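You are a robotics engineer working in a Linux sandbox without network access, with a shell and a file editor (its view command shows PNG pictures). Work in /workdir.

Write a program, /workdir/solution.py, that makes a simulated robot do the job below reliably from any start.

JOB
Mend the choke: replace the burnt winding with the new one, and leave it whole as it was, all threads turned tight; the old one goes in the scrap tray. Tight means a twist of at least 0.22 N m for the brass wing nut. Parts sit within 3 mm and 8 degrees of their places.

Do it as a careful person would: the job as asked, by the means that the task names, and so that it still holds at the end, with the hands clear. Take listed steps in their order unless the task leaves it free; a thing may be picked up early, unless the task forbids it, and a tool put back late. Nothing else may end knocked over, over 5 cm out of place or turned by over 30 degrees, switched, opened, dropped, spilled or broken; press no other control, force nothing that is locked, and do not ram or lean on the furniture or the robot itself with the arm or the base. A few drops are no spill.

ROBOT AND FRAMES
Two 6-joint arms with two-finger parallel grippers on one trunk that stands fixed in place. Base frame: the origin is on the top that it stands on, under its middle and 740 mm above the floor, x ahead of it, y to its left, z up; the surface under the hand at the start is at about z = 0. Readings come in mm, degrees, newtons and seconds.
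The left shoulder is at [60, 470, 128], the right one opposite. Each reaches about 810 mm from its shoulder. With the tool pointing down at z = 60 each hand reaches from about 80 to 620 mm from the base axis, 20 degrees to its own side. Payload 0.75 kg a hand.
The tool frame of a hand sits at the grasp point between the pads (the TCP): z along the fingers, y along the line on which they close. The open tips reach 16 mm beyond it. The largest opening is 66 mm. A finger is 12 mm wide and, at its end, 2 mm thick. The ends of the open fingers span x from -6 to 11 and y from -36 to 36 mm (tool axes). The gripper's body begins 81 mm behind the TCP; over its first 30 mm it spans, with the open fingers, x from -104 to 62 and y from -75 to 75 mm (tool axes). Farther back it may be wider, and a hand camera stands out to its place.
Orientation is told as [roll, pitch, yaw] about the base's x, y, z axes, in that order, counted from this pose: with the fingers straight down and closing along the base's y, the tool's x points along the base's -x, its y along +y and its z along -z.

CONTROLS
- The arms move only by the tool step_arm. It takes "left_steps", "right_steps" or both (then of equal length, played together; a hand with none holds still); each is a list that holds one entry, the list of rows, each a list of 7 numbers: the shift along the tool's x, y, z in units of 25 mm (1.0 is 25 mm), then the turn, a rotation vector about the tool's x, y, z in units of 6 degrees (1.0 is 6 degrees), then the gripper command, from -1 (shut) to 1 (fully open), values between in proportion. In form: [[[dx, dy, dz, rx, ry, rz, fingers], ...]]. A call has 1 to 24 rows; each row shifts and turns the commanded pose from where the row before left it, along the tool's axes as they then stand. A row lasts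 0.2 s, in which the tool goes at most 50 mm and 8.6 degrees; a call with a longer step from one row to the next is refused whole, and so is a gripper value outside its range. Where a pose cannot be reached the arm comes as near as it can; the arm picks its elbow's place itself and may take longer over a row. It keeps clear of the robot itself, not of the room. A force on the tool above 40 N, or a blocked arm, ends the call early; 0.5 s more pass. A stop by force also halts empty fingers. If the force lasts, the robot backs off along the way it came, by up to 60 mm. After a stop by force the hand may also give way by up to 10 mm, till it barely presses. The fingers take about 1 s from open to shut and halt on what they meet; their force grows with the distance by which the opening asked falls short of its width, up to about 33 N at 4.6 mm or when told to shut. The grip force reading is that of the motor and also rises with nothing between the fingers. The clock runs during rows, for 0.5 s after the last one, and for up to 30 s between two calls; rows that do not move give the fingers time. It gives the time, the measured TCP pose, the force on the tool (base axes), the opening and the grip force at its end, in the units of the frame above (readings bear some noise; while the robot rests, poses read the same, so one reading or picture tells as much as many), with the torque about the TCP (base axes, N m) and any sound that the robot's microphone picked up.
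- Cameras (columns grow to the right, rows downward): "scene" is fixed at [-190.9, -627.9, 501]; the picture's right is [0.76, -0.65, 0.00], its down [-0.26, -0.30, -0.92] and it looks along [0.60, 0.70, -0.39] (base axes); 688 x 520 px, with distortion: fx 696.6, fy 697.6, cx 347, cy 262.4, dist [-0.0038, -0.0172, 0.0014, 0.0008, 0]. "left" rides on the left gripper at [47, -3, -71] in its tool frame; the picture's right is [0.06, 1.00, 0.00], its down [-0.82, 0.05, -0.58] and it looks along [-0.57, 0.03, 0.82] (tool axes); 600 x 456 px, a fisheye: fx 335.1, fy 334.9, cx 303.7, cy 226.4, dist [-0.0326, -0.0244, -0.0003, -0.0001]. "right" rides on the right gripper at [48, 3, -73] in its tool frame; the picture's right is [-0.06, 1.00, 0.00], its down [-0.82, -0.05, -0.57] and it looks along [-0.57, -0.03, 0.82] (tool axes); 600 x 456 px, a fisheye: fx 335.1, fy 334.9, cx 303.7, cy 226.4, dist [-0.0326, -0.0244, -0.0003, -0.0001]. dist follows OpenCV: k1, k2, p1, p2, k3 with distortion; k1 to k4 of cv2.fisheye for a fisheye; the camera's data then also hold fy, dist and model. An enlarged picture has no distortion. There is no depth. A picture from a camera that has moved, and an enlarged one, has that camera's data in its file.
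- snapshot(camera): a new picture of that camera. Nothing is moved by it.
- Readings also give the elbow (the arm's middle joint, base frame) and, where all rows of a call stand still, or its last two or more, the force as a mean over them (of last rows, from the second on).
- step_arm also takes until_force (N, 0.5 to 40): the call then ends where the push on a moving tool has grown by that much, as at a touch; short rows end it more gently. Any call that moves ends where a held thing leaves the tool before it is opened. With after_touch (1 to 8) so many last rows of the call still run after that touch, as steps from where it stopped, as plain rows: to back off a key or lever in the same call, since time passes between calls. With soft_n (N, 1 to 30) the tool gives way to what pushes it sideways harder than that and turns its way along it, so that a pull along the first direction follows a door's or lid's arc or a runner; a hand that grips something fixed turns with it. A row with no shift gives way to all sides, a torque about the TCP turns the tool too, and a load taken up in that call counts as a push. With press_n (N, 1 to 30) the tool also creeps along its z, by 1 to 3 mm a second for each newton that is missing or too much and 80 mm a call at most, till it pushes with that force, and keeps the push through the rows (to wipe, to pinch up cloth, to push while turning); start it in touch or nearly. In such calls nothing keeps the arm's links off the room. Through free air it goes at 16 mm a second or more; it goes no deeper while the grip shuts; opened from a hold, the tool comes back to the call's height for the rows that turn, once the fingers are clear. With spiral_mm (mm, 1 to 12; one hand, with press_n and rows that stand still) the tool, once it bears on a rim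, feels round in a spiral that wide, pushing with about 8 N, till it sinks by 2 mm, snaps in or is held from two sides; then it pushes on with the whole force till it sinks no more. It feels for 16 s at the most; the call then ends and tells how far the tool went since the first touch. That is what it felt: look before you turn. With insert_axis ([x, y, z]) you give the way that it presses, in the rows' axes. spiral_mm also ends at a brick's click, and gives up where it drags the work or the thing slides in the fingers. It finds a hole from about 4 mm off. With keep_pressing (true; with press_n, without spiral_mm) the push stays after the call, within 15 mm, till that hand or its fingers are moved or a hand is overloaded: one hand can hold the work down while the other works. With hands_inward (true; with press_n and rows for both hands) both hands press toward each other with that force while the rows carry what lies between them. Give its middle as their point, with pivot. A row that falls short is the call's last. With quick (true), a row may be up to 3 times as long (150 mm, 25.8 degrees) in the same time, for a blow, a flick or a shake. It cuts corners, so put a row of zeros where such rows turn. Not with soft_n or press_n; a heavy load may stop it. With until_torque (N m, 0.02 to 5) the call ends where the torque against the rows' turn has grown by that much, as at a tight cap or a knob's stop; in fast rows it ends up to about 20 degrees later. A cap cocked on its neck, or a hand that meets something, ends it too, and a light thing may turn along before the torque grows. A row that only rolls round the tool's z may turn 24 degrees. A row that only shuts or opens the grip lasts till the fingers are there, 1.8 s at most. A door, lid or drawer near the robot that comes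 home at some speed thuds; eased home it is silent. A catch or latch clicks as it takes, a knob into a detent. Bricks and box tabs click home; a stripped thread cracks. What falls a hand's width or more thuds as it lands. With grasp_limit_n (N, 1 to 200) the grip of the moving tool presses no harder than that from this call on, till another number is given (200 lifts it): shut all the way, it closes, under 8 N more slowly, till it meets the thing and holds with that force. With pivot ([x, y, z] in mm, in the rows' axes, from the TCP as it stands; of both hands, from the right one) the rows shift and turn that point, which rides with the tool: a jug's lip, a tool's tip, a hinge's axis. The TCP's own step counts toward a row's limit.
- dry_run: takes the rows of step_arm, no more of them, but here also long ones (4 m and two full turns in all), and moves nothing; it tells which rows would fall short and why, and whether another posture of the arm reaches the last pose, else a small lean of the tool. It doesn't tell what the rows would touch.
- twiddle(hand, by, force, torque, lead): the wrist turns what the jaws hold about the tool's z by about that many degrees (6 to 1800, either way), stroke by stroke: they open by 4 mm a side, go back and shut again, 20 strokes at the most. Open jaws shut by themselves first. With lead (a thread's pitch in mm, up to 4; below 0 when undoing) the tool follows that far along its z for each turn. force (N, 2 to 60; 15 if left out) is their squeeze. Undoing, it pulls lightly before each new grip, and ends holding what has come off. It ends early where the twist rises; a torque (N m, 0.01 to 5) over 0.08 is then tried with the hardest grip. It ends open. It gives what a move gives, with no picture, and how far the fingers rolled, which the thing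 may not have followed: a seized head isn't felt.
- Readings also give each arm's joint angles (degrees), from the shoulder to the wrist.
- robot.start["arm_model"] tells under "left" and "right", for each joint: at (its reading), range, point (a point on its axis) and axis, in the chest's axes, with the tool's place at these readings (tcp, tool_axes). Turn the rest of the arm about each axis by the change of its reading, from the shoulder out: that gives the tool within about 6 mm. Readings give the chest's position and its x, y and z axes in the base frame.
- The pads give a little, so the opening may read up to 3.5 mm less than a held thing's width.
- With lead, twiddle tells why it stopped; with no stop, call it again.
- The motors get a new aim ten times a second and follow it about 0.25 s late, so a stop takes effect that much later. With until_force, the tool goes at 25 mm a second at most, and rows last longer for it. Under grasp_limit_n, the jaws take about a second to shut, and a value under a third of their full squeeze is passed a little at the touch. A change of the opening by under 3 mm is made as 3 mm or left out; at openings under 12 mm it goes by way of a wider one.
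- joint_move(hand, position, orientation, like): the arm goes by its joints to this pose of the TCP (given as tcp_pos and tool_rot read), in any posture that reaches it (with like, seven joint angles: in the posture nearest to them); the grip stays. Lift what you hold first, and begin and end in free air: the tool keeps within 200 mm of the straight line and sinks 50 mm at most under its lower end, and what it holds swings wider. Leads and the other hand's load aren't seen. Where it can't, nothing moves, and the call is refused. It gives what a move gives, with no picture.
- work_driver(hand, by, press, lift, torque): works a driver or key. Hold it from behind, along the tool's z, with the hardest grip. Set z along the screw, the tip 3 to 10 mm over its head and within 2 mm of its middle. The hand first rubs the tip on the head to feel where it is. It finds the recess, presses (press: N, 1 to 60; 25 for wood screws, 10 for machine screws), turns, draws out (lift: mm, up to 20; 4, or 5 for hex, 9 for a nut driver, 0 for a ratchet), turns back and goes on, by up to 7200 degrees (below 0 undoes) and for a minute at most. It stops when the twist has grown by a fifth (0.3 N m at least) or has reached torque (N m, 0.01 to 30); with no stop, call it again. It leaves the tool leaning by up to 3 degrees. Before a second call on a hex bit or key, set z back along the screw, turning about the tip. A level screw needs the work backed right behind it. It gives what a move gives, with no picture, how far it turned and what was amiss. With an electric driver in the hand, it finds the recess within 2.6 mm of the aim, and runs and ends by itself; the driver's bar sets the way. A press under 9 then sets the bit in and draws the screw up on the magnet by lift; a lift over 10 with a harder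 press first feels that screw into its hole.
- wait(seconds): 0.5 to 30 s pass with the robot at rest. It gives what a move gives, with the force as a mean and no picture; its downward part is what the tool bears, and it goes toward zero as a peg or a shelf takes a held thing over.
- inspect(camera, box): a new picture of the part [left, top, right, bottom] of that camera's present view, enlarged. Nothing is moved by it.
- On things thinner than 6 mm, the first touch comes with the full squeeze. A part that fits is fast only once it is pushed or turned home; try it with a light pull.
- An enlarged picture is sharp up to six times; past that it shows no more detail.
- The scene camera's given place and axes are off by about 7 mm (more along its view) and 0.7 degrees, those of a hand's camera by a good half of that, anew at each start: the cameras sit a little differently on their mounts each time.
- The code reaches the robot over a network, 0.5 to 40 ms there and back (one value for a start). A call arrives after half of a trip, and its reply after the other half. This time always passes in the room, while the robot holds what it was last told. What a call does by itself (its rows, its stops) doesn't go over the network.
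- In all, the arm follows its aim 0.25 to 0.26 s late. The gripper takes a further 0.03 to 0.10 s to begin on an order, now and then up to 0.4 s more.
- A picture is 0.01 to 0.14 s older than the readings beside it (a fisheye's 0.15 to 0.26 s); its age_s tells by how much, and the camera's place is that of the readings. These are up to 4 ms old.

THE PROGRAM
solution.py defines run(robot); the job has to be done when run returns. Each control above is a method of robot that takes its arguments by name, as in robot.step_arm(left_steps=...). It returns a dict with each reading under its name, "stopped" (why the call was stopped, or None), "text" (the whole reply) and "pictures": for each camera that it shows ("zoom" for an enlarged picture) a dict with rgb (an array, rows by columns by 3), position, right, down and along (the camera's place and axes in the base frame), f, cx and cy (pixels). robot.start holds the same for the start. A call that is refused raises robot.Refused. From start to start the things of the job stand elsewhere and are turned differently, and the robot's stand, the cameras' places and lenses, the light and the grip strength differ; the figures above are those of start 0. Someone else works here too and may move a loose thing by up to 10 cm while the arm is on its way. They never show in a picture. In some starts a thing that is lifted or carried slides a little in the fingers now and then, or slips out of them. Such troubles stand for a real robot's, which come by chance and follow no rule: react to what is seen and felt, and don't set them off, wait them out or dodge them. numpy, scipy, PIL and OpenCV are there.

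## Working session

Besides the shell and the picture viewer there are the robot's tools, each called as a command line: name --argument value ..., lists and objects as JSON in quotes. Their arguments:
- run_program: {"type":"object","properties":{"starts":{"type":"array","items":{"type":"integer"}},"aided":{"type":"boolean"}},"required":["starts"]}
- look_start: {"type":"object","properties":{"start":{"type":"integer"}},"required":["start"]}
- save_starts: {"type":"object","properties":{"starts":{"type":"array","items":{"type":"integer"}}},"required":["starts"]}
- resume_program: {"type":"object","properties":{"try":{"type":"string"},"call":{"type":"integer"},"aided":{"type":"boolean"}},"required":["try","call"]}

Start 0 reads:
t: 0.0
left_tcp_pos: [343.4, 89.5, 255.4]
left_tool_rot: [0.7, 0.6, 0.0]
left_force: [-0.6, -0.8, 0.3]
left_wrist_torque: [0.0, -0.02, -0.02]
left_gripper_width: 66.0
left_grasp_force: 0.0
left_joint angles: [53.3, 27.3, 0.0, 45.6, 0.0, 108.0, 53.3]
left_elbow: [173.9, 316.9, 366.8]
right_tcp_pos: [311.7, -169.5, 257.3]
right_tool_rot: [-0.5, 0.3, 0.1]
right_force: [-0.2, 0.8, -0.9]
right_wrist_torque: [0.02, -0.03, -0.01]
right_gripper_width: 66.0
right_grasp_force: 0.0
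right_joint angles: [50.1, 7.2, 0.0, 75.4, 0.0, 98.1, 50.0]
right_elbow: [122.0, -396.1, 417.9]
chest position: [0.1, 0.0, 127.8]
chest axes: [[1.0, -0.0002, 0.0], [0.0002, 1.0, 0.0], [0.0, 0.0, 1.0]]
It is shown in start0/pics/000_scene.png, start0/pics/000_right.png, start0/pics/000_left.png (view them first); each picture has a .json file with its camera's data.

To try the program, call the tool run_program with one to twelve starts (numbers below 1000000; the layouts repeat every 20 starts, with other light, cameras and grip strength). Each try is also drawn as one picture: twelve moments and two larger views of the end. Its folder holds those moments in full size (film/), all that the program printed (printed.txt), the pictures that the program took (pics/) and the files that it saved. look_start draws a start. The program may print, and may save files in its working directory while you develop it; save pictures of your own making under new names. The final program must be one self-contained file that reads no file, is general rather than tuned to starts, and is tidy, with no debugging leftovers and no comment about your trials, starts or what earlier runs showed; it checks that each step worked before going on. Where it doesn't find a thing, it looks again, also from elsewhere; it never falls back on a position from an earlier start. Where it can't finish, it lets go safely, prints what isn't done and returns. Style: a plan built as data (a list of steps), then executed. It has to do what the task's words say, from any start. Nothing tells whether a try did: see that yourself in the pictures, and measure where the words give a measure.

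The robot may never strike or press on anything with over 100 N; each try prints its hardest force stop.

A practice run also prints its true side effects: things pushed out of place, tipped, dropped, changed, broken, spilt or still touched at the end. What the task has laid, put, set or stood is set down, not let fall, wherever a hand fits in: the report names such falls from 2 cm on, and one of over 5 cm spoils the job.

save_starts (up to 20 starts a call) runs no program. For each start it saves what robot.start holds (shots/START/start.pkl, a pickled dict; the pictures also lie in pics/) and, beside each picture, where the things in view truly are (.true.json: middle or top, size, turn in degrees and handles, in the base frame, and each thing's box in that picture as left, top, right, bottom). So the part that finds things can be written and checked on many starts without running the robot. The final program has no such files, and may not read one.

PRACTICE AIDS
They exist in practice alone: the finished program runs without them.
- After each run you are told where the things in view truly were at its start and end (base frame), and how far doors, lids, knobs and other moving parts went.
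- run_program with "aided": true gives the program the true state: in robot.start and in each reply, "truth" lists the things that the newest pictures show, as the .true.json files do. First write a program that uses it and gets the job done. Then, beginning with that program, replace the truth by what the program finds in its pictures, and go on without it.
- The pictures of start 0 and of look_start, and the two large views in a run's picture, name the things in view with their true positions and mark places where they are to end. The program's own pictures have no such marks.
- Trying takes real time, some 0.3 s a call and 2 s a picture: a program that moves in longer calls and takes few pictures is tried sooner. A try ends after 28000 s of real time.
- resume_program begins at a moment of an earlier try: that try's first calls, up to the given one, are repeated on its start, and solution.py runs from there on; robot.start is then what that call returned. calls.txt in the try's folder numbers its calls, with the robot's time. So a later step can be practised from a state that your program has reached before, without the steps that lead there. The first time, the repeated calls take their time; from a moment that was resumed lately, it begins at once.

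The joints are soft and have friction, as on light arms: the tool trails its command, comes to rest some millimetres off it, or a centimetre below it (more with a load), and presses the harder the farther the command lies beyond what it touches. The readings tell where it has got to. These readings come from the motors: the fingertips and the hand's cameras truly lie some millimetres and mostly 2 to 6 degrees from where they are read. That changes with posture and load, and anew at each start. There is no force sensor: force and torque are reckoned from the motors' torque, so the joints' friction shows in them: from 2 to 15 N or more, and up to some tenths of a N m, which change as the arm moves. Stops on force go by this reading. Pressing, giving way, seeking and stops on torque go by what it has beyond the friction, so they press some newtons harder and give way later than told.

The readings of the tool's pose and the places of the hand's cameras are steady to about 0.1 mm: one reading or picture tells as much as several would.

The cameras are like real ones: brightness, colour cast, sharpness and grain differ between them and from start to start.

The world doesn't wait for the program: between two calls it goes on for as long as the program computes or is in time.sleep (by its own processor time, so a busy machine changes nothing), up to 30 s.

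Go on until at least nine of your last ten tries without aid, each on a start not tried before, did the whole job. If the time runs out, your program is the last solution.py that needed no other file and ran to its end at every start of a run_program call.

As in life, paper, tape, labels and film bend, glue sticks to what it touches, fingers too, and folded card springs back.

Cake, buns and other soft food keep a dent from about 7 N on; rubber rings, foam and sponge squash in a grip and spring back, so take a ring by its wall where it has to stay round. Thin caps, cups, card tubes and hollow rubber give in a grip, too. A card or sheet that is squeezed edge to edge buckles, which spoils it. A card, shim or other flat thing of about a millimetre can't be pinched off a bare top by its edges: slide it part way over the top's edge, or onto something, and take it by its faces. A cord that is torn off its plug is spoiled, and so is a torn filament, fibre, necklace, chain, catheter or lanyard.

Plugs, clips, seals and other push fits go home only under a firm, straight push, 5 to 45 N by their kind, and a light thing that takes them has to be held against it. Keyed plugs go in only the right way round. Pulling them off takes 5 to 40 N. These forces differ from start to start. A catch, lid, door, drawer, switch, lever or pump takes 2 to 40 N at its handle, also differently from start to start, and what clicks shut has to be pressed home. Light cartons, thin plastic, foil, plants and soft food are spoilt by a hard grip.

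```bash
cd /workdir; ls -laR . | head -50; cat start0/pics/*.json; nproc; free -g; python3 -c "import numpy, scipy, cv2, PIL; print(numpy.__version__, scipy.__version__, cv2.__version__, PIL.__version__)"; python3 --version
```

```text
.:
total 16
drwxr-xr-x  4 agent agent 4096 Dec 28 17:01 .
drwxr-xr-x 22 root  root  4096 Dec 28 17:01 ..
drwxr-xr-x  2 agent agent 4096 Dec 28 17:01 pics
drwxr-xr-x  3 agent agent 4096 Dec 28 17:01 start0

./pics:
total 8
drwxr-xr-x 2 agent agent 4096 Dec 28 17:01 .
drwxr-xr-x 4 agent agent 4096 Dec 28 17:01 ..

./start0:
total 12
drwxr-xr-x 3 agent agent 4096 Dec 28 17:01 .
drwxr-xr-x 4 agent agent 4096 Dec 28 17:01 ..
drwxr-xr-x 2 agent agent 4096 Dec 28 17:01 pics

./start0/pics:
total 1084
drwxr-xr-x 2 agent agent   4096 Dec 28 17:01 .
drwxr-xr-x 3 agent agent   4096 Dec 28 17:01 ..
-rw-r--r-- 1 agent agent    273 Jan  1  1970 000_left.json
-rw-r--r-- 1 agent agent 290175 Jan  1  1970 000_left.png
-rw-r--r-- 1 agent agent    277 Jan  1  1970 000_right.json
-rw-r--r-- 1 agent agent 368236 Jan  1  1970 000_right.png
-rw-r--r-- 1 agent agent    275 Jan  1  1970 000_scene.json
-rw-r--r-- 1 agent agent 428463 Jan  1  1970 000_scene.png
{"position": [297.3, 85.7, 327.2], "right": [-0.0599, 0.9981, 0.0129], "down": [0.8231, 0.0421, 0.5663], "along": [0.5647, 0.0444, -0.8242], "f": 335.1, "cx": 303.7, "cy": 226.4, "fy": 334.9, "dist": [-0.0326, -0.0244, -0.0003, -0.0001], "model": "fisheye", "age_s": 0.209}{"position": [264.6, -165.9, 330.5], "right": [0.0576, 0.9983, -0.0098], "down": [0.8212, -0.0418, 0.5691], "along": [0.5677, -0.0408, -0.8222], "f": 335.1, "cx": 303.7, "cy": 226.4, "fy": 334.9, "dist": [-0.0326, -0.0244, -0.0003, -0.0001], "model": "fisheye", "age_s": 0.202}{"position": [-190.9, -627.9, 501.0], "right": [0.7578, -0.6524,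 0.0], "down": [-0.2571, -0.2986, -0.9191], "along": [0.5997, 0.6965, -0.394], "f": 696.6, "cx": 347.0, "cy": 262.4, "fy": 697.6, "dist": [-0.0038, -0.0172, 0.0014, 0.0008, 0], "model": "radial", "age_s": 0.062}2
               total        used        free      shared  buff/cache   available
Mem:               3           0           3           0           0           3
Swap:              0           0           0
2.3.5 1.16.1 4.12.0 12.3.0
Python 3.13.15
```

View /workdir/start0/pics/000_scene.png

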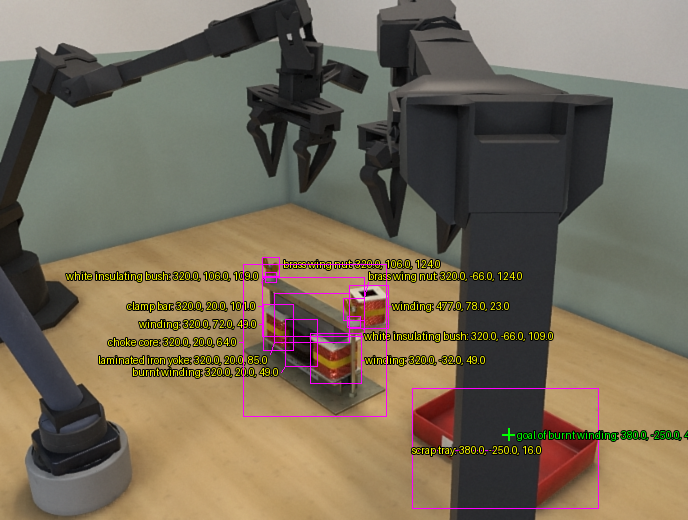

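View /workdir/start0/pics/000_right.png

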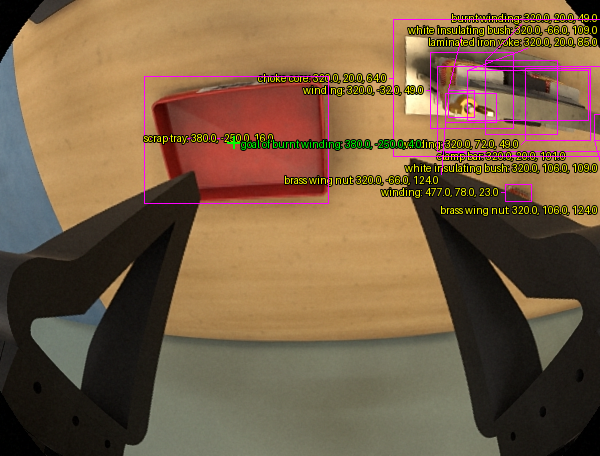

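View /workdir/start0/pics/000_left.png

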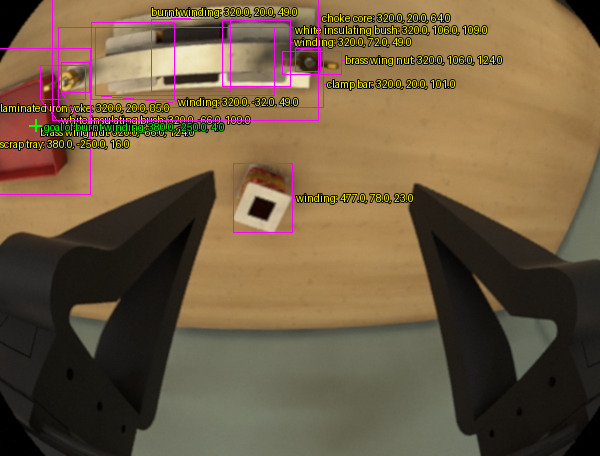

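save_starts --starts '[0,1,2,3,4,5,6,7,8,9,10,11,12,13,14,15,16,17,18,19]'

```text
shots/0: start.pkl, pics/000_scene.true.json, pics/000_right.true.json, pics/000_left.true.json
shots/1: start.pkl, pics/000_scene.true.json, pics/000_right.true.json, pics/000_left.true.json
shots/2: start.pkl, pics/000_scene.true.json, pics/000_right.true.json, pics/000_left.true.json
shots/3: start.pkl, pics/000_scene.true.json, pics/000_right.true.json, pics/000_left.true.json
shots/4: start.pkl, pics/000_scene.true.json, pics/000_right.true.json, pics/000_left.true.json
shots/5: start.pkl, pics/000_scene.true.json, pics/000_right.true.json, pics/000_left.true.json
shots/6: start.pkl, pics/000_scene.true.json, pics/000_right.true.json, pics/000_left.true.json
shots/7: start.pkl, pics/000_scene.true.json, pics/000_right.true.json, pics/000_left.true.json
shots/8: start.pkl, pics/000_scene.true.json, pics/000_right.true.json, pics/000_left.true.json
shots/9: start.pkl, pics/000_scene.true.json, pics/000_right.true.json, pics/000_left.true.json
shots/10: start.pkl, pics/000_scene.true.json, pics/000_right.true.json, pics/000_left.true.json
shots/11: start.pkl, pics/000_scene.true.json, pics/000_right.true.json, pics/000_left.true.json
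shots/12: start.pkl, pics/000_scene.true.json, pics/000_right.true.json, pics/000_left.true.json
shots/13: start.pkl, pics/000_scene.true.json, pics/000_right.true.json, pics/000_left.true.json
shots/14: start.pkl, pics/000_scene.true.json, pics/000_right.true.json, pics/000_left.true.json
shots/15: start.pkl, pics/000_scene.true.json, pics/000_right.true.json, pics/000_left.true.json
shots/16: start.pkl, pics/000_scene.true.json, pics/000_right.true.json, pics/000_left.true.json
shots/17: start.pkl, pics/000_scene.true.json, pics/000_right.true.json, pics/000_left.true.json
shots/18: start.pkl, pics/000_scene.true.json, pics/000_right.true.json, pics/000_left.true.json
shots/19: start.pkl, pics/000_scene.true.json, pics/000_right.true.json, pics/000_left.true.json
```

```bash
cd /workdir; ls shots/0 shots/0/pics; cat shots/0/pics/000_scene.true.json; echo; python3 -c "
import pickle, numpy as np
s=pickle.load(open('shots/0/start.pkl','rb'))
for k,v in s.items():
    if k=='pictures':
        for c,p in v.items(): print(c,{kk:(vv.shape if hasattr(vv,'shape') else vv) for kk,vv in p.items()})
    else: print(k,repr(v))
"
```

```text
shots/0:
pics
start.pkl

shots/0/pics:
000_left.json
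000_left.png
000_left.true.json
000_right.json
000_right.png
000_right.true.json
000_scene.json
000_scene.png
000_scene.true.json
{"time_s": 0.0, "things": [{"name": "winding", "centre": [320.0, 72.0, 49.0], "size": [46.0, 48.0, 46.0], "yaw": -90.0, "tilt": 0, "foot_top_z": [26.0, 72.0], "box": [263, 304, 293, 350]}, {"name": "winding", "centre": [477.0, 78.0, 23.0], "size": [46.0, 48.0, 46.0], "yaw": -111.0, "tilt": 0, "foot_top_z": [0.0, 46.0], "box": [349, 285, 388, 328]}, {"name": "winding", "centre": [320.0, -32.0, 49.0], "size": [46.0, 48.0, 46.0], "yaw": -90.0, "tilt": 0, "foot_top_z": [26.0, 72.0], "box": [310, 333, 361, 383]}, {"name": "laminated iron yoke", "centre": [320.0, 20.0, 85.0], "size": [126.0, 24.0, 22.0], "yaw": -90.0, "tilt": 0, "foot_top_z": [74.0, 96.0], "box": [274, 293, 349, 342]}, {"name": "clamp bar", "centre": [320.0, 20.0, 101.0], "size": [192.0, 20.0, 9.0], "yaw": -90.0, "tilt": 0, "foot_top_z": [96.0, 105.0], "box": [262, 277, 364, 336]}, {"name": "white insulating bush", "centre": [320.0, 106.0, 109.0], "size": [16.0, 16.0, 9.0], "yaw": -90.0, "tilt": 0, "foot_top_z": [105.0, 114.0], "box": [265, 272, 276, 282]}, {"name": "white insulating bush", "centre": [320.0, -66.0, 109.0], "size": [16.0, 16.0, 9.0], "yaw": -90.0, "tilt": 0, "foot_top_z": [105.0, 114.0], "box": [347, 316, 360, 327]}, {"name": "brass wing nut", "centre": [320.0, 106.0, 124.0], "size": [34.0, 14.0, 20.0], "yaw": -90.0, "tilt": 0, "foot_top_z": [114.0, 134.0], "box": [262, 257, 279, 276]}, {"name": "brass wing nut", "centre": [320.0, -66.0, 124.0], "size": [34.0, 14.0, 20.0], "yaw": -90.0, "tilt": 0, "foot_top_z": [114.0, 134.0], "box": [343, 298, 364, 320]}, {"name": "burnt winding", "centre": [320.0, 20.0, 49.0], "size": [46.0, 48.0, 46.0], "yaw": -90.0, "tilt": 0, "foot_top_z":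 [26.0, 72.0], "box": [285, 319, 317, 366]}, {"name": "scrap tray", "top": [380.0, -250.0, 4.0], "size": [160.0, 110.0], "yaw": -90.0}, {"name": "choke core", "centre": [320.0, 20.0, 64.0], "size": [204.0, 84.0, 127.0], "yaw": -90.0, "tilt": 0, "foot_top_z": [0.0, 127.0], "box": [243, 264, 386, 416]}, {"name": "scrap tray", "centre": [380.0, -250.0, 16.0], "size": [170.0, 120.0, 32.0], "yaw": -90.0, "tilt": 0, "foot_top_z": [0.0, 32.0], "box": [412, 388, 598, 508]}]}
stopped None
text 't: 0.0\nleft_tcp_pos: [343.4, 89.5, 255.4]\nleft_tool_rot: [0.7, 0.6, 0.0]\nleft_force: [-0.6, -0.8, 0.3]\nleft_wrist_torque: [0.0, -0.02, -0.02]\nleft_gripper_width: 66.0\nleft_grasp_force: 0.0\nleft_joint angles: [53.3, 27.3, 0.0, 45.6, 0.0, 108.0, 53.3]\nleft_elbow: [173.9, 316.9, 366.8]\nright_tcp_pos: [311.7, -169.5, 257.3]\nright_tool_rot: [-0.5, 0.3, 0.1]\nright_force: [-0.2, 0.8, -0.9]\nright_wrist_torque: [0.02, -0.03, -0.01]\nright_gripper_width: 66.0\nright_grasp_force: 0.0\nright_joint angles: [50.1, 7.2, 0.0, 75.4, 0.0, 98.1, 50.0]\nright_elbow: [122.0, -396.1, 417.9]\nchest position: [0.1, 0.0, 127.8]\nchest axes: [[1.0, -0.0002, 0.0], [0.0002, 1.0, 0.0], [0.0, 0.0, 1.0]]'
t 0.0
left_tcp_pos [343.4, 89.5, 255.4]
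left_tool_rot [0.7, 0.6, 0.0]
left_force [-0.6, -0.8, 0.3]
left_wrist_torque [0.0, -0.02, -0.02]
left_gripper_width 66.0
left_grasp_force 0.0
left_joint angles [53.3, 27.3, 0.0, 45.6, 0.0, 108.0, 53.3]
left_elbow [173.9, 316.9, 366.8]
right_tcp_pos [311.7, -169.5, 257.3]
right_tool_rot [-0.5, 0.3, 0.1]
right_force [-0.2, 0.8, -0.9]
right_wrist_torque [0.02, -0.03, -0.01]
right_gripper_width 66.0
right_grasp_force 0.0
right_joint angles [50.1, 7.2, 0.0, 75.4, 0.0, 98.1, 50.0]
right_elbow [122.0, -396.1, 417.9]
chest position [0.1, 0.0, 127.8]
chest axes [[1.0, -0.0002, 0.0], [0.0002, 1.0, 0.0], [0.0, 0.0, 1.0]]
scene {'position': (3,), 'right': (3,), 'down': (3,), 'along': (3,), 'f': 696.6, 'cx': 347.0, 'cy': 262.4, 'fy': 697.6, 'dist': (5,), 'model': 'radial', 'age_s': 0.062, 'rgb': (520, 688, 3)}
right {'position': (3,), 'right': (3,), 'down': (3,), 'along': (3,), 'f': 335.1, 'cx': 303.7, 'cy': 226.4, 'fy': 334.9, 'dist': (4,), 'model': 'fisheye', 'age_s': 0.202, 'rgb': (456, 600, 3)}
left {'position': (3,), 'right': (3,), 'down': (3,), 'along': (3,), 'f': 335.1, 'cx': 303.7, 'cy': 226.4, 'fy': 334.9, 'dist': (4,), 'model': 'fisheye', 'age_s': 0.209, 'rgb': (456, 600, 3)}
arm_model {'left': {'at': [53.32, 27.33, 0.01, 45.63, 0.05, 107.99, 53.25], 'range': [[-175.0, 175.0], [-104.0, 70.0], [0.0, 0.0], [2.0, 178.0], [-175.0, 175.0], [-105.0, 126.0], [-175.0, 175.0]], 'point': [[60.0, 470.0, -48.0], [60.0, 470.0, 0.0], [60.0, 470.0, 0.0], [173.9, 317.1, 239.2], [288.1, 163.8, 297.8], [345.2, 87.1, 327.2], [344.1, 88.4, 222.4]], 'axis': [[0.0, 0.0, -1.0], [0.802, 0.5973, 0.0], [0.0, 0.0, 0.0], [0.802, 0.5973, 0.0], [-0.5711, 0.7667, -0.2931], [0.8021, 0.5972, -0.0008], [0.0104, -0.0127, 0.9999]], 'slides': [False, False, False, False, False, False, False], 'tcp': [343.2, 89.6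, 127.4], 'tool_axes': [[-1.0, 0.0006, 0.0096], [0.0007, 0.9999, 0.0127], [-0.0096, 0.0127, -0.9999]]}, 'right': {'at': [50.13, 7.17, 0.0, 75.4, -0.04, 98.05, 50.01], 'range': [[-175.0, 175.0], [-104.0, 70.0], [0.0, 0.0], [2.0, 178.0], [-175.0, 175.0], [-105.0, 126.0], [-175.0, 175.0]], 'point': [[60.0, -470.0, -48.0], [60.0, -470.0, 0.0], [60.0, -470.0, 0.0], [121.9, -395.9, 290.3], [249.0, -243.7, 316.1], [312.6, -167.6, 329.1], [311.9, -168.5, 224.3]], 'axis': [[0.0, 0.0, 1.0], [-0.7675, 0.6411, 0.0], [0.0, 0.0, 0.0], [-0.7675, 0.6411, 0.0], [0.6357, 0.761, 0.1293], [-0.7674, 0.6412, -0.0007], [-0.0064, -0.0087, -0.9999]], 'slides': [False, False, False, False, False, False, False], 'tcp': [311.4, -169.4, 129.3], 'tool_axes': [[-1.0, -0.0011, 0.0056], [-0.0011, 1.0, -0.0087], [-0.0056, -0.0087, -0.9999]]}}
```

```bash
cd /workdir; python3 -c "
from PIL import Image
for cam in ['scene','left','right']:
  for part in range(2):
    ims=[Image.open(f'shots/{i}/pics/000_{cam}.png') for i in range(part*10,part*10+10)]
    w,h=ims[0].size
    w2,h2=int(w*0.7),int(h*0.7)
    M=Image.new('RGB',(w2*4,h2*3))
    for i,im in enumerate(ims): M.paste(im.resize((w2,h2)),((i%4)*w2,(i//4)*h2))
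    M.save(f'/tmp/m_{cam}_{part}.png')
"
```

```text
(no output)
```

View /tmp/m_scene_0.png

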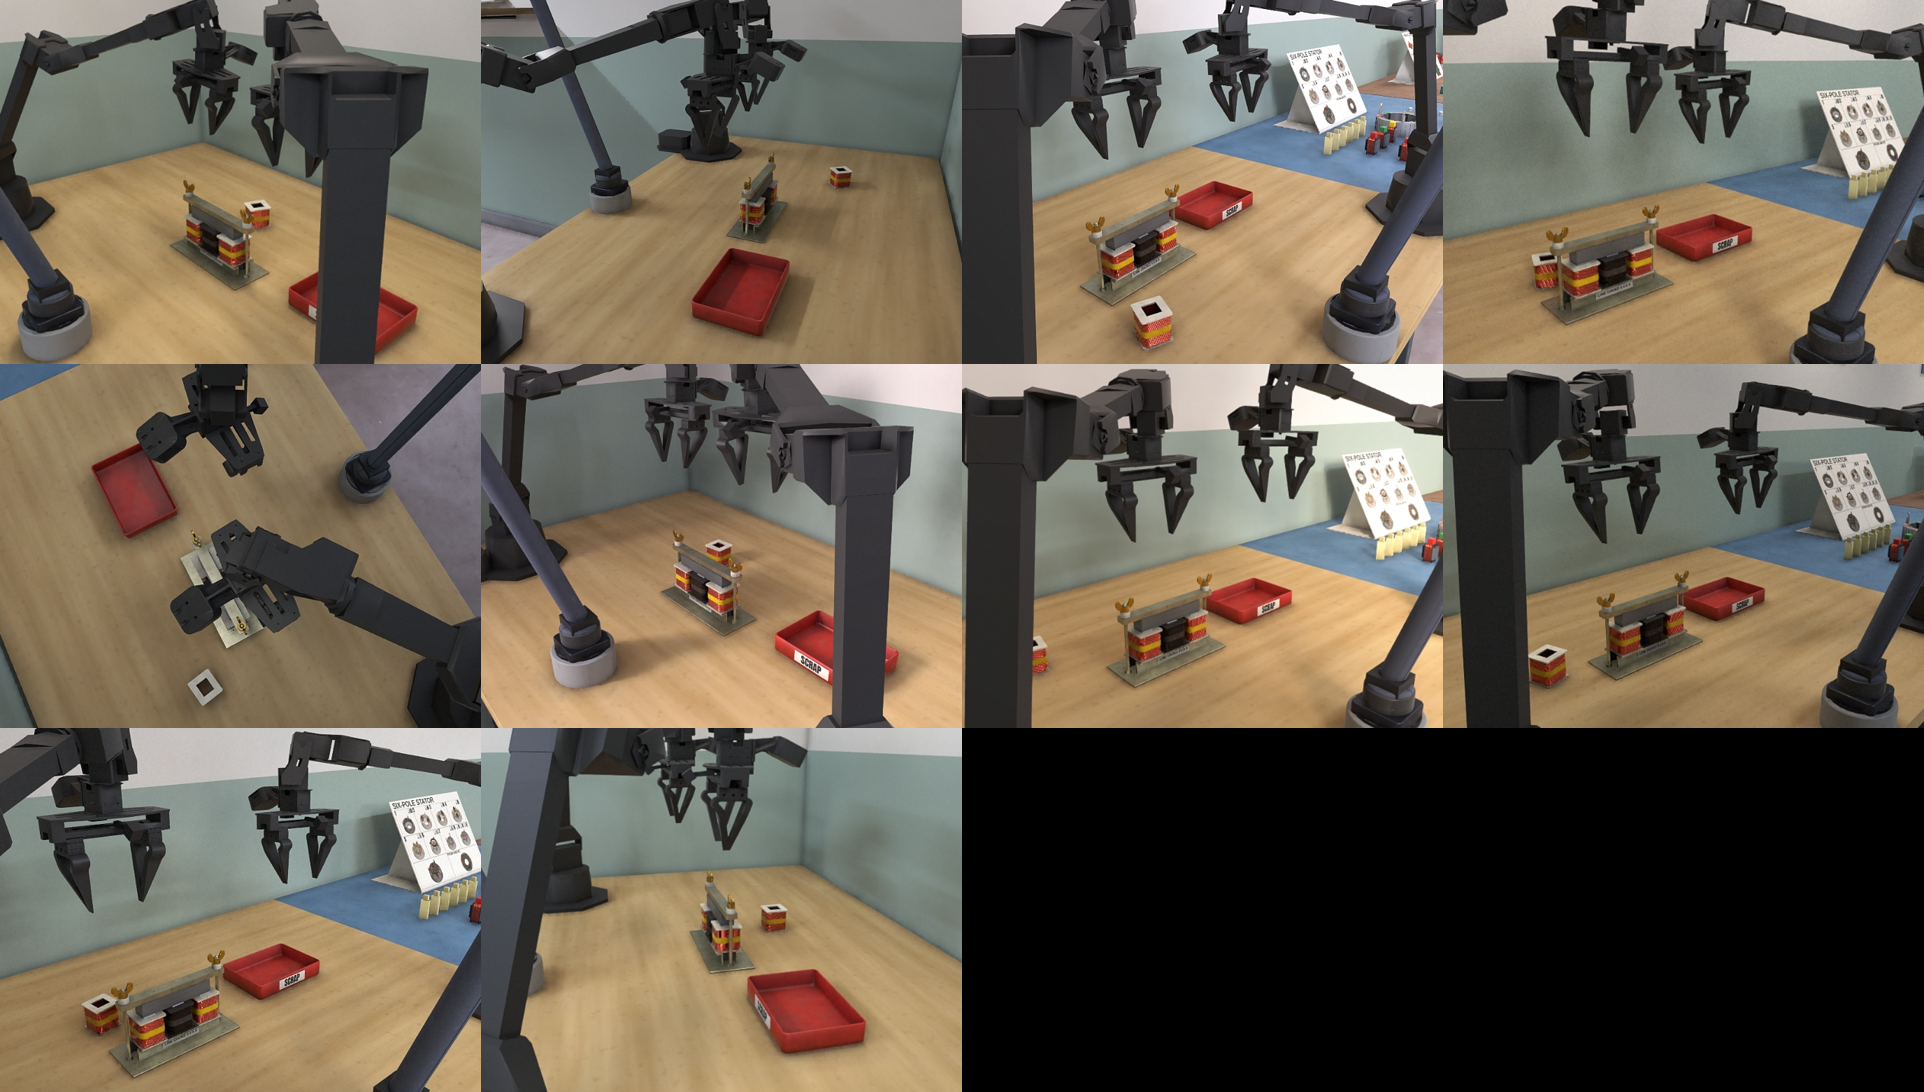

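View /tmp/m_scene_1.png

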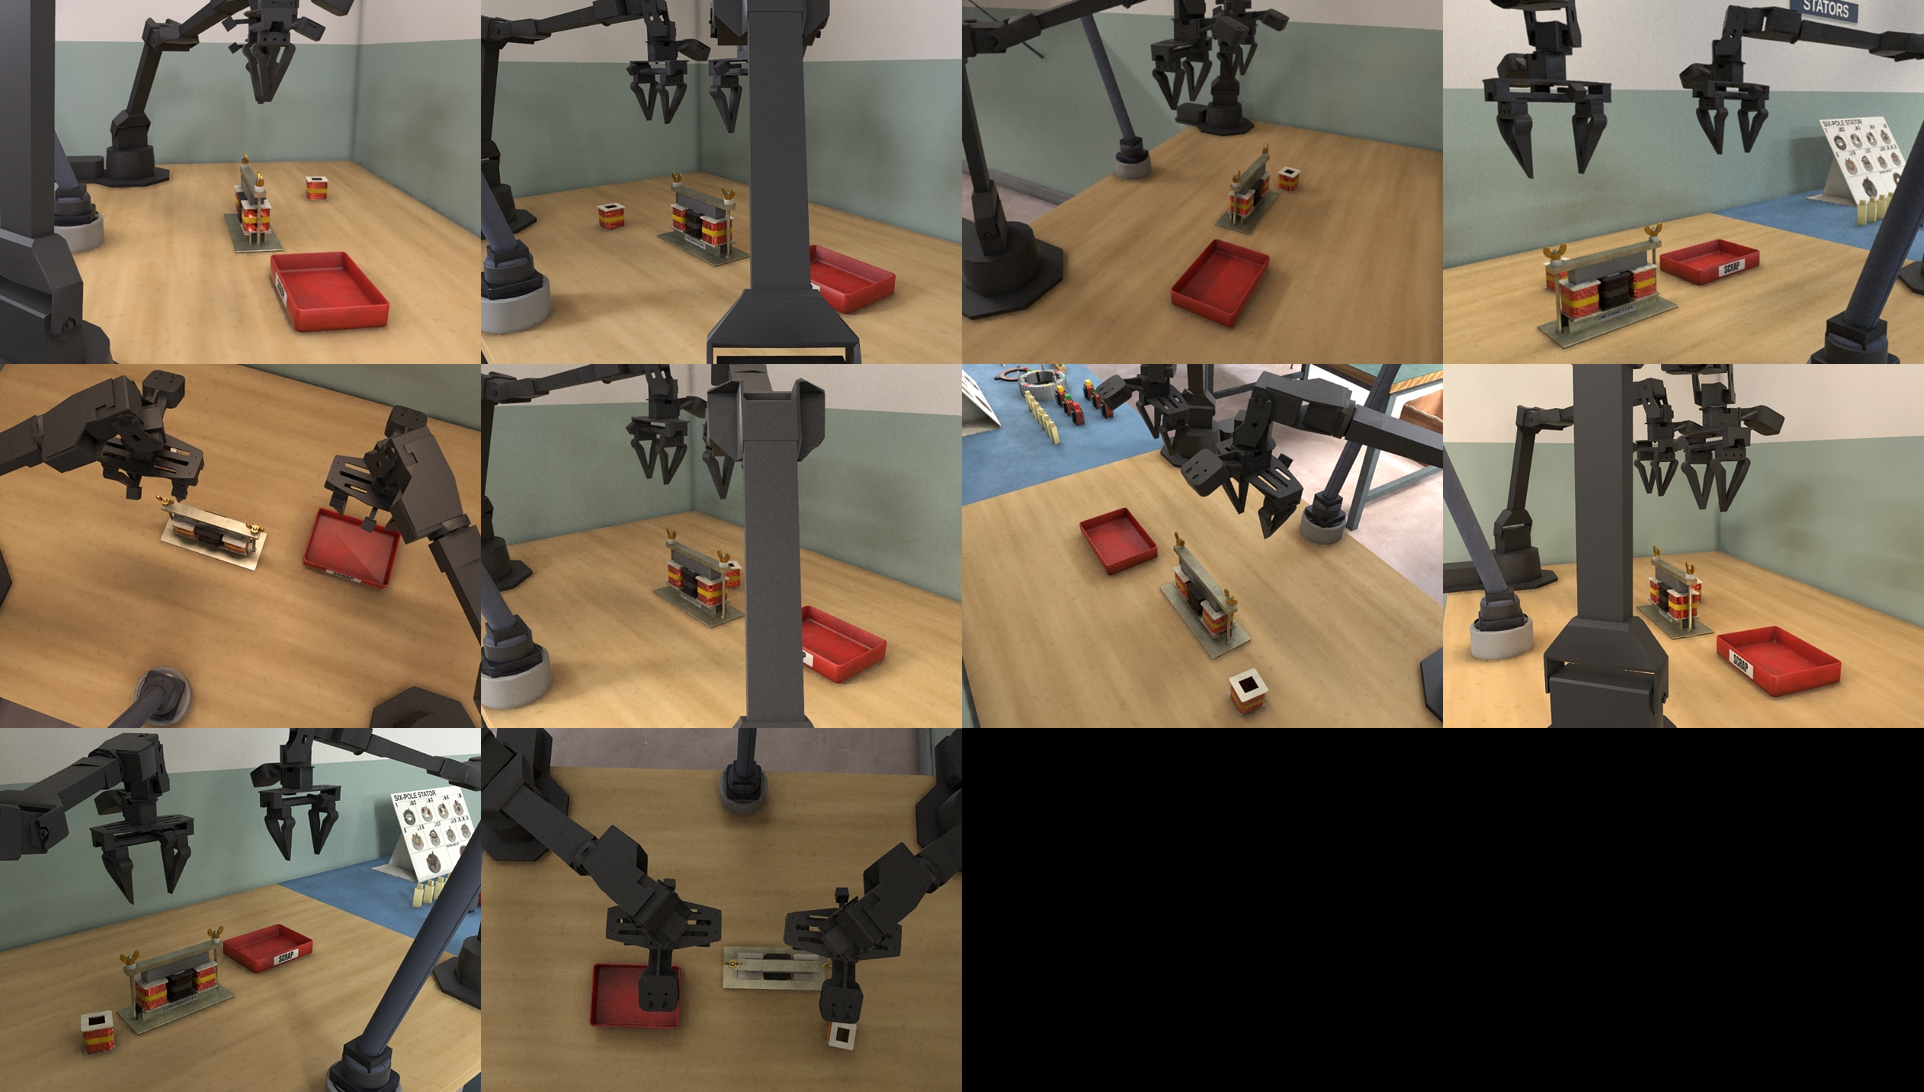

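```bash
cd /workdir; python3 -c "
import json,pickle
for i in range(20):
    th={}
    allt=[]
    for cam in ['scene','left','right']:
        for t in json.load(open(f'shots/{i}/pics/000_{cam}.true.json'))['things']:
            t.pop('box',None)
            if t not in allt: allt.append(t)
    s=pickle.load(open(f'shots/{i}/start.pkl','rb'))
    print('==',i,s['left_tcp_pos'],s['right_tcp_pos'],s['chest position'], s['pictures']['scene']['position'] if 'pictures' in s else s['scene']['position'])
    for t in sorted(allt,key=lambda t:t['name']):
        if 'centre' in t: print('  ',t['name'][:12],[int(v) for v in t['centre']],[int(v) for v in t['size']],int(t['yaw']), end=';')
    print()
"
```

```text
== 0 [343.4, 89.5, 255.4] [311.7, -169.5, 257.3] [0.1, 0.0, 127.8] [-190.9 -627.9  501. ]
   brass wing n [320, 106, 124] [34, 14, 20] -90;   brass wing n [320, -66, 124] [34, 14, 20] -90;   burnt windin [320, 20, 49] [46, 48, 46] -90;   choke core [320, 20, 64] [204, 84, 127] -90;   clamp bar [320, 20, 101] [192, 20, 9] -90;   laminated ir [320, 20, 85] [126, 24, 22] -90;   scrap tray [380, -250, 16] [170, 120, 32] -90;   white insula [320, 106, 109] [16, 16, 9] -90;   white insula [320, -66, 109] [16, 16, 9] -90;   winding [320, 72, 49] [46, 48, 46] -90;   winding [477, 78, 23] [46, 48, 46] -111;   winding [320, -32, 49] [46, 48, 46] -90;
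== 1 [319.0, 155.2, 257.3] [337.4, -106.1, 256.1] [-0.1, 0.1, 128.1] [ 611.1 -719.1  441.1]
   brass wing n [370, 156, 124] [34, 14, 20] -90;   brass wing n [370, -16, 124] [34, 14, 20] -90;   burnt windin [370, 70, 49] [46, 48, 46] -90;   choke core [370, 70, 64] [204, 84, 127] -90;   clamp bar [370, 70, 101] [192, 20, 9] -90;   laminated ir [370, 70, 85] [126, 24, 22] -90;   scrap tray [430, -200, 16] [170, 120, 32] -90;   white insula [370, 156, 109] [16, 16, 9] -90;   white insula [370, -16, 109] [16, 16, 9] -90;   winding [370, 122, 49] [46, 48, 46] -90;   winding [518, 341, 23] [46, 48, 46] 123;   winding [370, 18, 49] [46, 48, 46] -90;
== 2 [332.8, 122.0, 256.0] [319.7, -153.1, 257.2] [0.1, -0.1, 128.0] [-181.   551.5  450. ]
   brass wing n [370, 156, 124] [34, 14, 20] -90;   brass wing n [370, -16, 124] [34, 14, 20] -90;   burnt windin [370, 70, 49] [46, 48, 46] -90;   choke core [370, 70, 64] [204, 84, 127] -90;   clamp bar [370, 70, 101] [192, 20, 9] -90;   laminated ir [370, 70, 85] [126, 24, 22] -90;   scrap tray [430, -200, 16] [170, 120, 32] -90;   white insula [370, 156, 109] [16, 16, 9] -90;   white insula [370, -16, 109] [16, 16, 9] -90;   winding [370, 122, 49] [46, 48, 46] -90;   winding [230, 178, 23] [46, 48, 46] -112;   winding [370, 18, 49] [46, 48, 46] -90;
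== 3 [259.2, 131.1, 300.7] [331.3, -125.5, 256.6] [0.1, -0.0, 127.9] [-255.7  458.5  382.5]
   brass wing n [370, 156, 124] [34, 14, 20] -90;   brass wing n [370, -16, 124] [34, 14, 20] -90;   burnt windin [370, 70, 49] [46, 48, 46] -90;   choke core [370, 70, 64] [204, 84, 127] -90;   clamp bar [370, 70, 101] [192, 20, 9] -90;   laminated ir [370, 70, 85] [126, 24, 22] -90;   scrap tray [430, -200, 16] [170, 120, 32] -90;   white insula [370, 156, 109] [16, 16, 9] -90;   white insula [370, -16, 109] [16, 16, 9] -90;   winding [370, 122, 49] [46, 48, 46] -90;   winding [472, 128, 23] [46, 48, 46] 161;   winding [370, 18, 49] [46, 48, 46] -90;
== 4 [332.0, 125.2, 256.5] [279.1, -78.8, 298.1] [0.1, 0.0, 128.1] [413.9 215.  965.6]
   brass wing n [370, 156, 124] [34, 14, 20] -90;   brass wing n [370, -16, 124] [34, 14, 20] -90;   burnt windin [370, 70, 49] [46, 48, 46] -90;   choke core [370, 70, 64] [204, 84, 127] -90;   clamp bar [370, 70, 101] [192, 20, 9] -90;   laminated ir [370, 70, 85] [126, 24, 22] -90;   scrap tray [430, -200, 16] [170, 120, 32] -90;   white insula [370, 156, 109] [16, 16, 9] -90;   white insula [370, -16, 109] [16, 16, 9] -90;   winding [370, 122, 49] [46, 48, 46] -90;   winding [477, 216, 23] [46, 48, 46] -171;   winding [370, 18, 49] [46, 48, 46] -90;
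== 5 [273.3, 98.8, 286.4] [259.4, -128.8, 300.5] [0.1, -0.0, 128.2] [-244.2 -630.4  519.3]
   brass wing n [270, 106, 124] [34, 14, 20] -90;   brass wing n [270, -66, 124] [34, 14, 20] -90;   burnt windin [270, 20, 49] [46, 48, 46] -90;   choke core [270, 20, 64] [204, 84, 127] -90;   clamp bar [270, 20, 101] [192, 20, 9] -90;   laminated ir [270, 20, 85] [126, 24, 22] -90;   scrap tray [330, -250, 16] [170, 120, 32] -90;   white insula [270, 106, 109] [16, 16, 9] -90;   white insula [270, -66, 109] [16, 16, 9] -90;   winding [270, 72, 49] [46, 48, 46] -90;   winding [412, 149, 23] [46, 48, 46] -174;   winding [270, -32, 49] [46, 48, 46] -90;
== 6 [326.7, 137.9, 256.9] [274.5, -94.6, 290.0] [-0.1, -0.0, 128.0] [-248.7  550.4  434.3]
   brass wing n [370, 156, 124] [34, 14, 20] -90;   brass wing n [370, -16, 124] [34, 14, 20] -90;   burnt windin [370, 70, 49] [46, 48, 46] -90;   choke core [370, 70, 64] [204, 84, 127] -90;   clamp bar [370, 70, 101] [192, 20, 9] -90;   laminated ir [370, 70, 85] [126, 24, 22] -90;   scrap tray [430, -200, 16] [170, 120, 32] -90;   white insula [370, 156, 109] [16, 16, 9] -90;   white insula [370, -16, 109] [16, 16, 9] -90;   winding [370, 122, 49] [46, 48, 46] -90;   winding [495, 266, 23] [46, 48, 46] -100;   winding [370, 18, 49] [46, 48, 46] -90;
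== 7 [313.1, 166.0, 256.7] [322.3, -146.5, 256.8] [0.0, -0.2, 128.0] [-249.   574.2  411.6]
   brass wing n [370, 156, 124] [34, 14, 20] -90;   brass wing n [370, -16, 124] [34, 14, 20] -90;   burnt windin [370, 70, 49] [46, 48, 46] -90;   choke core [370, 70, 64] [204, 84, 127] -90;   clamp bar [370, 70, 101] [192, 20, 9] -90;   laminated ir [370, 70, 85] [126, 24, 22] -90;   scrap tray [430, -200, 16] [170, 120, 32] -90;   white insula [370, 156, 109] [16, 16, 9] -90;   white insula [370, -16, 109] [16, 16, 9] -90;   winding [370, 122, 49] [46, 48, 46] -90;   winding [411, 247, 23] [46, 48, 46] -162;   winding [370, 18, 49] [46, 48, 46] -90;
== 8 [307.4, 176.7, 294.5] [320.7, -152.0, 257.1] [0.3, 0.0, 127.8] [-239.4  423.5  482.5]
   brass wing n [370, 156, 124] [34, 14, 20] -90;   brass wing n [370, -16, 124] [34, 14, 20] -90;   burnt windin [370, 70, 49] [46, 48, 46] -90;   choke core [370, 70, 64] [204, 84, 127] -90;   clamp bar [370, 70, 101] [192, 20, 9] -90;   laminated ir [370, 70, 85] [126, 24, 22] -90;   scrap tray [430, -200, 16] [170, 120, 32] -90;   white insula [370, 156, 109] [16, 16, 9] -90;   white insula [370, -16, 109] [16, 16, 9] -90;   winding [370, 122, 49] [46, 48, 46] -90;   winding [488, 147, 23] [46, 48, 46] 10;   winding [370, 18, 49] [46, 48, 46] -90;
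== 9 [305.6, 179.8, 257.0] [340.2, -98.5, 255.9] [0.0, -0.0, 128.0] [ 164.9 -789.3  386.3]
   brass wing n [370, 156, 124] [34, 14, 20] -90;   brass wing n [370, -16, 124] [34, 14, 20] -90;   burnt windin [370, 70, 49] [46, 48, 46] -90;   choke core [370, 70, 64] [204, 84, 127] -90;   clamp bar [370, 70, 101] [192, 20, 9] -90;   laminated ir [370, 70, 85] [126, 24, 22] -90;   scrap tray [430, -200, 16] [170, 120, 32] -90;   white insula [370, 156, 109] [16, 16, 9] -90;   white insula [370, -16, 109] [16, 16, 9] -90;   winding [370, 122, 49] [46, 48, 46] -90;   winding [510, 155, 23] [46, 48, 46] 92;   winding [370, 18, 49] [46, 48, 46] -90;
== 10 [347.5, 70.9, 255.5] [308.3, -175.3, 282.3] [0.1, -0.1, 127.9] [ 185.1 -836.1  322.4]
   brass wing n [320, 106, 124] [34, 14, 20] -90;   brass wing n [320, -66, 124] [34, 14, 20] -90;   burnt windin [320, 20, 49] [46, 48, 46] -90;   choke core [320, 20, 64] [204, 84, 127] -90;   clamp bar [320, 20, 101] [192, 20, 9] -90;   laminated ir [320, 20, 85] [126, 24, 22] -90;   scrap tray [380, -250, 16] [170, 120, 32] -90;   white insula [320, 106, 109] [16, 16, 9] -90;   white insula [320, -66, 109] [16, 16, 9] -90;   winding [320, 72, 49] [46, 48, 46] -90;   winding [508, 230, 23] [46, 48, 46] -96;   winding [320, -32, 49] [46, 48, 46] -90;
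== 11 [323.3, 145.0, 256.9] [339.8, -101.1, 256.0] [-0.1, -0.1, 127.9] [-146.9 -678.5  334.2]
   brass wing n [370, 156, 124] [34, 14, 20] -90;   brass wing n [370, -16, 124] [34, 14, 20] -90;   burnt windin [370, 70, 49] [46, 48, 46] -90;   choke core [370, 70, 64] [204, 84, 127] -90;   clamp bar [370, 70, 101] [192, 20, 9] -90;   laminated ir [370, 70, 85] [126, 24, 22] -90;   scrap tray [430, -200, 16] [170, 120, 32] -90;   white insula [370, 156, 109] [16, 16, 9] -90;   white insula [370, -16, 109] [16, 16, 9] -90;   winding [370, 122, 49] [46, 48, 46] -90;   winding [284, 292, 23] [46, 48, 46] 91;   winding [370, 18, 49] [46, 48, 46] -90;
== 12 [279.7, 77.6, 298.4] [295.1, -196.3, 306.0] [-0.1, -0.2, 128.0] [ 661.  -784.7  498.3]
   brass wing n [370, 56, 124] [34, 14, 20] -90;   brass wing n [370, -116, 124] [34, 14, 20] -90;   burnt windin [370, -30, 49] [46, 48, 46] -90;   choke core [370, -30, 64] [204, 84, 127] -90;   clamp bar [370, -30, 101] [192, 20, 9] -90;   laminated ir [370, -30, 85] [126, 24, 22] -90;   scrap tray [430, -300, 16] [170, 120, 32] -90;   white insula [370, 56, 109] [16, 16, 9] -90;   white insula [370, -116, 109] [16, 16, 9] -90;   winding [370, 22, 49] [46, 48, 46] -90;   winding [418, 120, 23] [46, 48, 46] 171;   winding [370, -82, 49] [46, 48, 46] -90;
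== 13 [307.8, 176.1, 257.5] [321.8, -147.9, 257.4] [-0.1, -0.2, 128.0] [-238.   441.   335.4]
   brass wing n [370, 156, 124] [34, 14, 20] -90;   brass wing n [370, -16, 124] [34, 14, 20] -90;   burnt windin [370, 70, 49] [46, 48, 46] -90;   choke core [370, 70, 64] [204, 84, 127] -90;   clamp bar [370, 70, 101] [192, 20, 9] -90;   laminated ir [370, 70, 85] [126, 24, 22] -90;   scrap tray [430, -200, 16] [170, 120, 32] -90;   white insula [370, 156, 109] [16, 16, 9] -90;   white insula [370, -16, 109] [16, 16, 9] -90;   winding [370, 122, 49] [46, 48, 46] -90;   winding [537, 67, 23] [46, 48, 46] 11;   winding [370, 18, 49] [46, 48, 46] -90;
== 14 [279.6, 78.4, 283.0] [345.6, -235.2, 257.6] [-0.1, 0.1, 128.1] [  15.8 -150.7  953.9]
   brass wing n [320, 106, 124] [34, 14, 20] -90;   brass wing n [320, -66, 124] [34, 14, 20] -90;   burnt windin [320, 20, 49] [46, 48, 46] -90;   choke core [320, 20, 64] [204, 84, 127] -90;   clamp bar [320, 20, 101] [192, 20, 9] -90;   laminated ir [320, 20, 85] [126, 24, 22] -90;   scrap tray [380, -250, 16] [170, 120, 32] -90;   white insula [320, 106, 109] [16, 16, 9] -90;   white insula [320, -66, 109] [16, 16, 9] -90;   winding [320, 72, 49] [46, 48, 46] -90;   winding [457, 173, 23] [46, 48, 46] -73;   winding [320, -32, 49] [46, 48, 46] -90;
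== 15 [330.2, 129.6, 256.4] [342.3, -92.4, 256.5] [0.0, -0.1, 128.0] [-135.1 -659.3  412. ]
   brass wing n [370, 156, 124] [34, 14, 20] -90;   brass wing n [370, -16, 124] [34, 14, 20] -90;   burnt windin [370, 70, 49] [46, 48, 46] -90;   choke core [370, 70, 64] [204, 84, 127] -90;   clamp bar [370, 70, 101] [192, 20, 9] -90;   laminated ir [370, 70, 85] [126, 24, 22] -90;   scrap tray [430, -200, 16] [170, 120, 32] -90;   white insula [370, 156, 109] [16, 16, 9] -90;   white insula [370, -16, 109] [16, 16, 9] -90;   winding [370, 122, 49] [46, 48, 46] -90;   winding [477, 105, 23] [46, 48, 46] -114;   winding [370, 18, 49] [46, 48, 46] -90;
== 16 [326.7, 138.1, 256.4] [320.5, -150.2, 257.2] [0.0, -0.0, 128.1] [673.5 569.8 682.3]
   brass wing n [370, 156, 124] [34, 14, 20] -90;   brass wing n [370, -16, 124] [34, 14, 20] -90;   burnt windin [370, 70, 49] [46, 48, 46] -90;   choke core [370, 70, 64] [204, 84, 127] -90;   clamp bar [370, 70, 101] [192, 20, 9] -90;   laminated ir [370, 70, 85] [126, 24, 22] -90;   scrap tray [430, -200, 16] [170, 120, 32] -90;   white insula [370, 156, 109] [16, 16, 9] -90;   white insula [370, -16, 109] [16, 16, 9] -90;   winding [370, 122, 49] [46, 48, 46] -90;   winding [405, 265, 23] [46, 48, 46] 83;   winding [370, 18, 49] [46, 48, 46] -90;
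== 17 [328.7, 133.8, 257.1] [296.4, -194.0, 257.6] [-0.1, 0.0, 128.0] [ -25.5 -828.1  324.5]
   brass wing n [320, 106, 124] [34, 14, 20] -90;   brass wing n [320, -66, 124] [34, 14, 20] -90;   burnt windin [320, 20, 49] [46, 48, 46] -90;   choke core [320, 20, 64] [204, 84, 127] -90;   clamp bar [320, 20, 101] [192, 20, 9] -90;   laminated ir [320, 20, 85] [126, 24, 22] -90;   scrap tray [380, -250, 16] [170, 120, 32] -90;   white insula [320, 106, 109] [16, 16, 9] -90;   white insula [320, -66, 109] [16, 16, 9] -90;   winding [320, 72, 49] [46, 48, 46] -90;   winding [408, 129, 23] [46, 48, 46] -9;   winding [320, -32, 49] [46, 48, 46] -90;
== 18 [325.5, 140.9, 256.9] [266.3, -115.6, 288.2] [0.1, -0.1, 127.8] [-306.7  451.1  496.5]
   brass wing n [370, 156, 124] [34, 14, 20] -90;   brass wing n [370, -16, 124] [34, 14, 20] -90;   burnt windin [370, 70, 49] [46, 48, 46] -90;   choke core [370, 70, 64] [204, 84, 127] -90;   clamp bar [370, 70, 101] [192, 20, 9] -90;   laminated ir [370, 70, 85] [126, 24, 22] -90;   scrap tray [430, -200, 16] [170, 120, 32] -90;   white insula [370, 156, 109] [16, 16, 9] -90;   white insula [370, -16, 109] [16, 16, 9] -90;   winding [370, 122, 49] [46, 48, 46] -90;   winding [345, 231, 23] [46, 48, 46] -20;   winding [370, 18, 49] [46, 48, 46] -90;
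== 19 [333.8, 119.9, 256.5] [335.1, -115.9, 256.7] [-0.3, -0.1, 127.9] [416.  -35.9 989.5]
   brass wing n [370, 156, 124] [34, 14, 20] -90;   brass wing n [370, -16, 124] [34, 14, 20] -90;   burnt windin [370, 70, 49] [46, 48, 46] -90;   choke core [370, 70, 64] [204, 84, 127] -90;   clamp bar [370, 70, 101] [192, 20, 9] -90;   laminated ir [370, 70, 85] [126, 24, 22] -90;   scrap tray [430, -200, 16] [170, 120, 32] -90;   white insula [370, 156, 109] [16, 16, 9] -90;   white insula [370, -16, 109] [16, 16, 9] -90;   winding [370, 122, 49] [46, 48, 46] -90;   winding [493, 195, 23] [46, 48, 46] 80;   winding [370, 18, 49] [46, 48, 46] -90;
```

```bash
mkdir -p /workdir/dev && cd /workdir && cat > dev/base.py <<'EOF'
import math, time, pickle
import numpy as np, cv2
from scipy.spatial.transform import Rotation as Rot
DOWN = np.diag([-1.0, 1.0, -1.0])
def rpy2R(rpy): return Rot.from_euler('xyz', rpy, degrees=True).as_matrix() @ DOWN
def R2rpy(R): return Rot.from_matrix(R @ DOWN).as_euler('xyz', degrees=True)
def brief(r, h):
    return 't=%.1f p=%s r=%s F=%s T=%s w=%s g=%s J=%s stop=%s' % (r['t'], r[h+'_tcp_pos'], r[h+'_tool_rot'], r[h+'_force'], r[h+'_wrist_torque'], r[h+'_gripper_width'], r[h+'_grasp_force'], r[h+'_joint angles'], r['stopped'])
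class Arm:
    def __init__(s, robot, h):
        s.robot, s.h = robot, h
        s.r = robot.start
        s.cp, s.cR = s.pose()
        s.g = 1.0
    def pose(s): return np.array(s.r[s.h+'_tcp_pos'], float), rpy2R(s.r[s.h+'_tool_rot'])
    def rows(s, p, R, g, v=25, w=6):
        rv = Rot.from_matrix(s.cR.T @ R).as_rotvec(degrees=True)
        n = max(1, math.ceil(np.linalg.norm(p-s.cp)/v), math.ceil(np.linalg.norm(rv)/w))
        out = []; Rc = s.cR.copy(); d = (p-s.cp)/n
        for i in range(n):
            out.append([*(Rc.T@d/25), *(rv/n/6), g]); Rc = Rc @ Rot.from_rotvec(rv/n, degrees=True).as_matrix()
        return [[float(x) for x in r] for r in out]
    def go(s, p=None, R=None, g=None, v=25, w=6, hold=0, **kw):
        p = s.cp if p is None else np.array(p, float); R = s.cR if R is None else R
        s.g = s.g if g is None else g
        rows = s.rows(p, R, s.g, v, w) + [[0,0,0,0,0,0,s.g]]*hold
        for i in range(0, len(rows), 24):
            s.r = s.robot.step_arm(**{s.h+'_steps': [rows[i:i+24]]}, **kw)
            if s.r['stopped']: break
        s.cp, s.cR = p, R
        print(s.h, 'cmd', np.round(p,1), np.round(R2rpy(R),1), brief(s.r, s.h))
        return s.r
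EOF
cat dev/base.py > solution.py; cat >> solution.py <<'EOF'
def run(robot):
    print(robot.start.keys())
    print(robot.start.get('truth'))
    L = Arm(robot, 'left'); Rr = Arm(robot, 'right')
    t=time.time()
    r = robot.inspect(camera='scene', box=[320,270,470,440]); print(time.time()-t, r.keys(), r['text'])
    print({k:v for k,v in r['pictures']['zoom'].items() if k!='rgb'}, r['pictures']['zoom']['rgb'].shape)
    t=time.time()
    r = Rr.go([300,-300,250], rpy2R([0,0,0])); print(time.time()-t, r.keys(), r['text'], r['pictures'].keys())
    t=time.time()
    r = L.go([330,70,200], rpy2R([0,0,0])); print(time.time()-t)
    t=time.time()
    r = robot.snapshot(camera='left'); print(time.time()-t, r['text'])
    r = robot.inspect(camera='left', box=[150,50,450,280]);print({k:v for k,v in r['pictures']['zoom'].items() if k!='rgb'}, r['pictures']['zoom']['rgb'].shape)
    r = L.go([370,156,170], rpy2R([0,0,0]))
    r = robot.snapshot(camera='left')
    r = robot.inspect(camera='left', box=[200,200,400,400])
    r = L.go([370,156,170], rpy2R([0,0,90]))
    r = robot.snapshot(camera='left')
    r = L.go([300,70,100], rpy2R([0,0,0]), v=15) if 0 else None
    r = L.go([370,156,170], rpy2R([0,0,-90]))
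    r = robot.snapshot(camera='left')
    r = L.go([260,70,170], rpy2R([0,0,0]))
    r = L.go([260,70,80], rpy2R([0,0,0]))
    r = robot.snapshot(camera='left')
    r = robot.inspect(camera='left', box=[100,250,500,456])
    r = L.go(hold=3)
    r = L.go(g=-1,hold=6)
    r = robot.snapshot(camera='left')
    r = L.go([260,70,200], rpy2R([0,0,0]))
EOF
```

```text
(no output)
```

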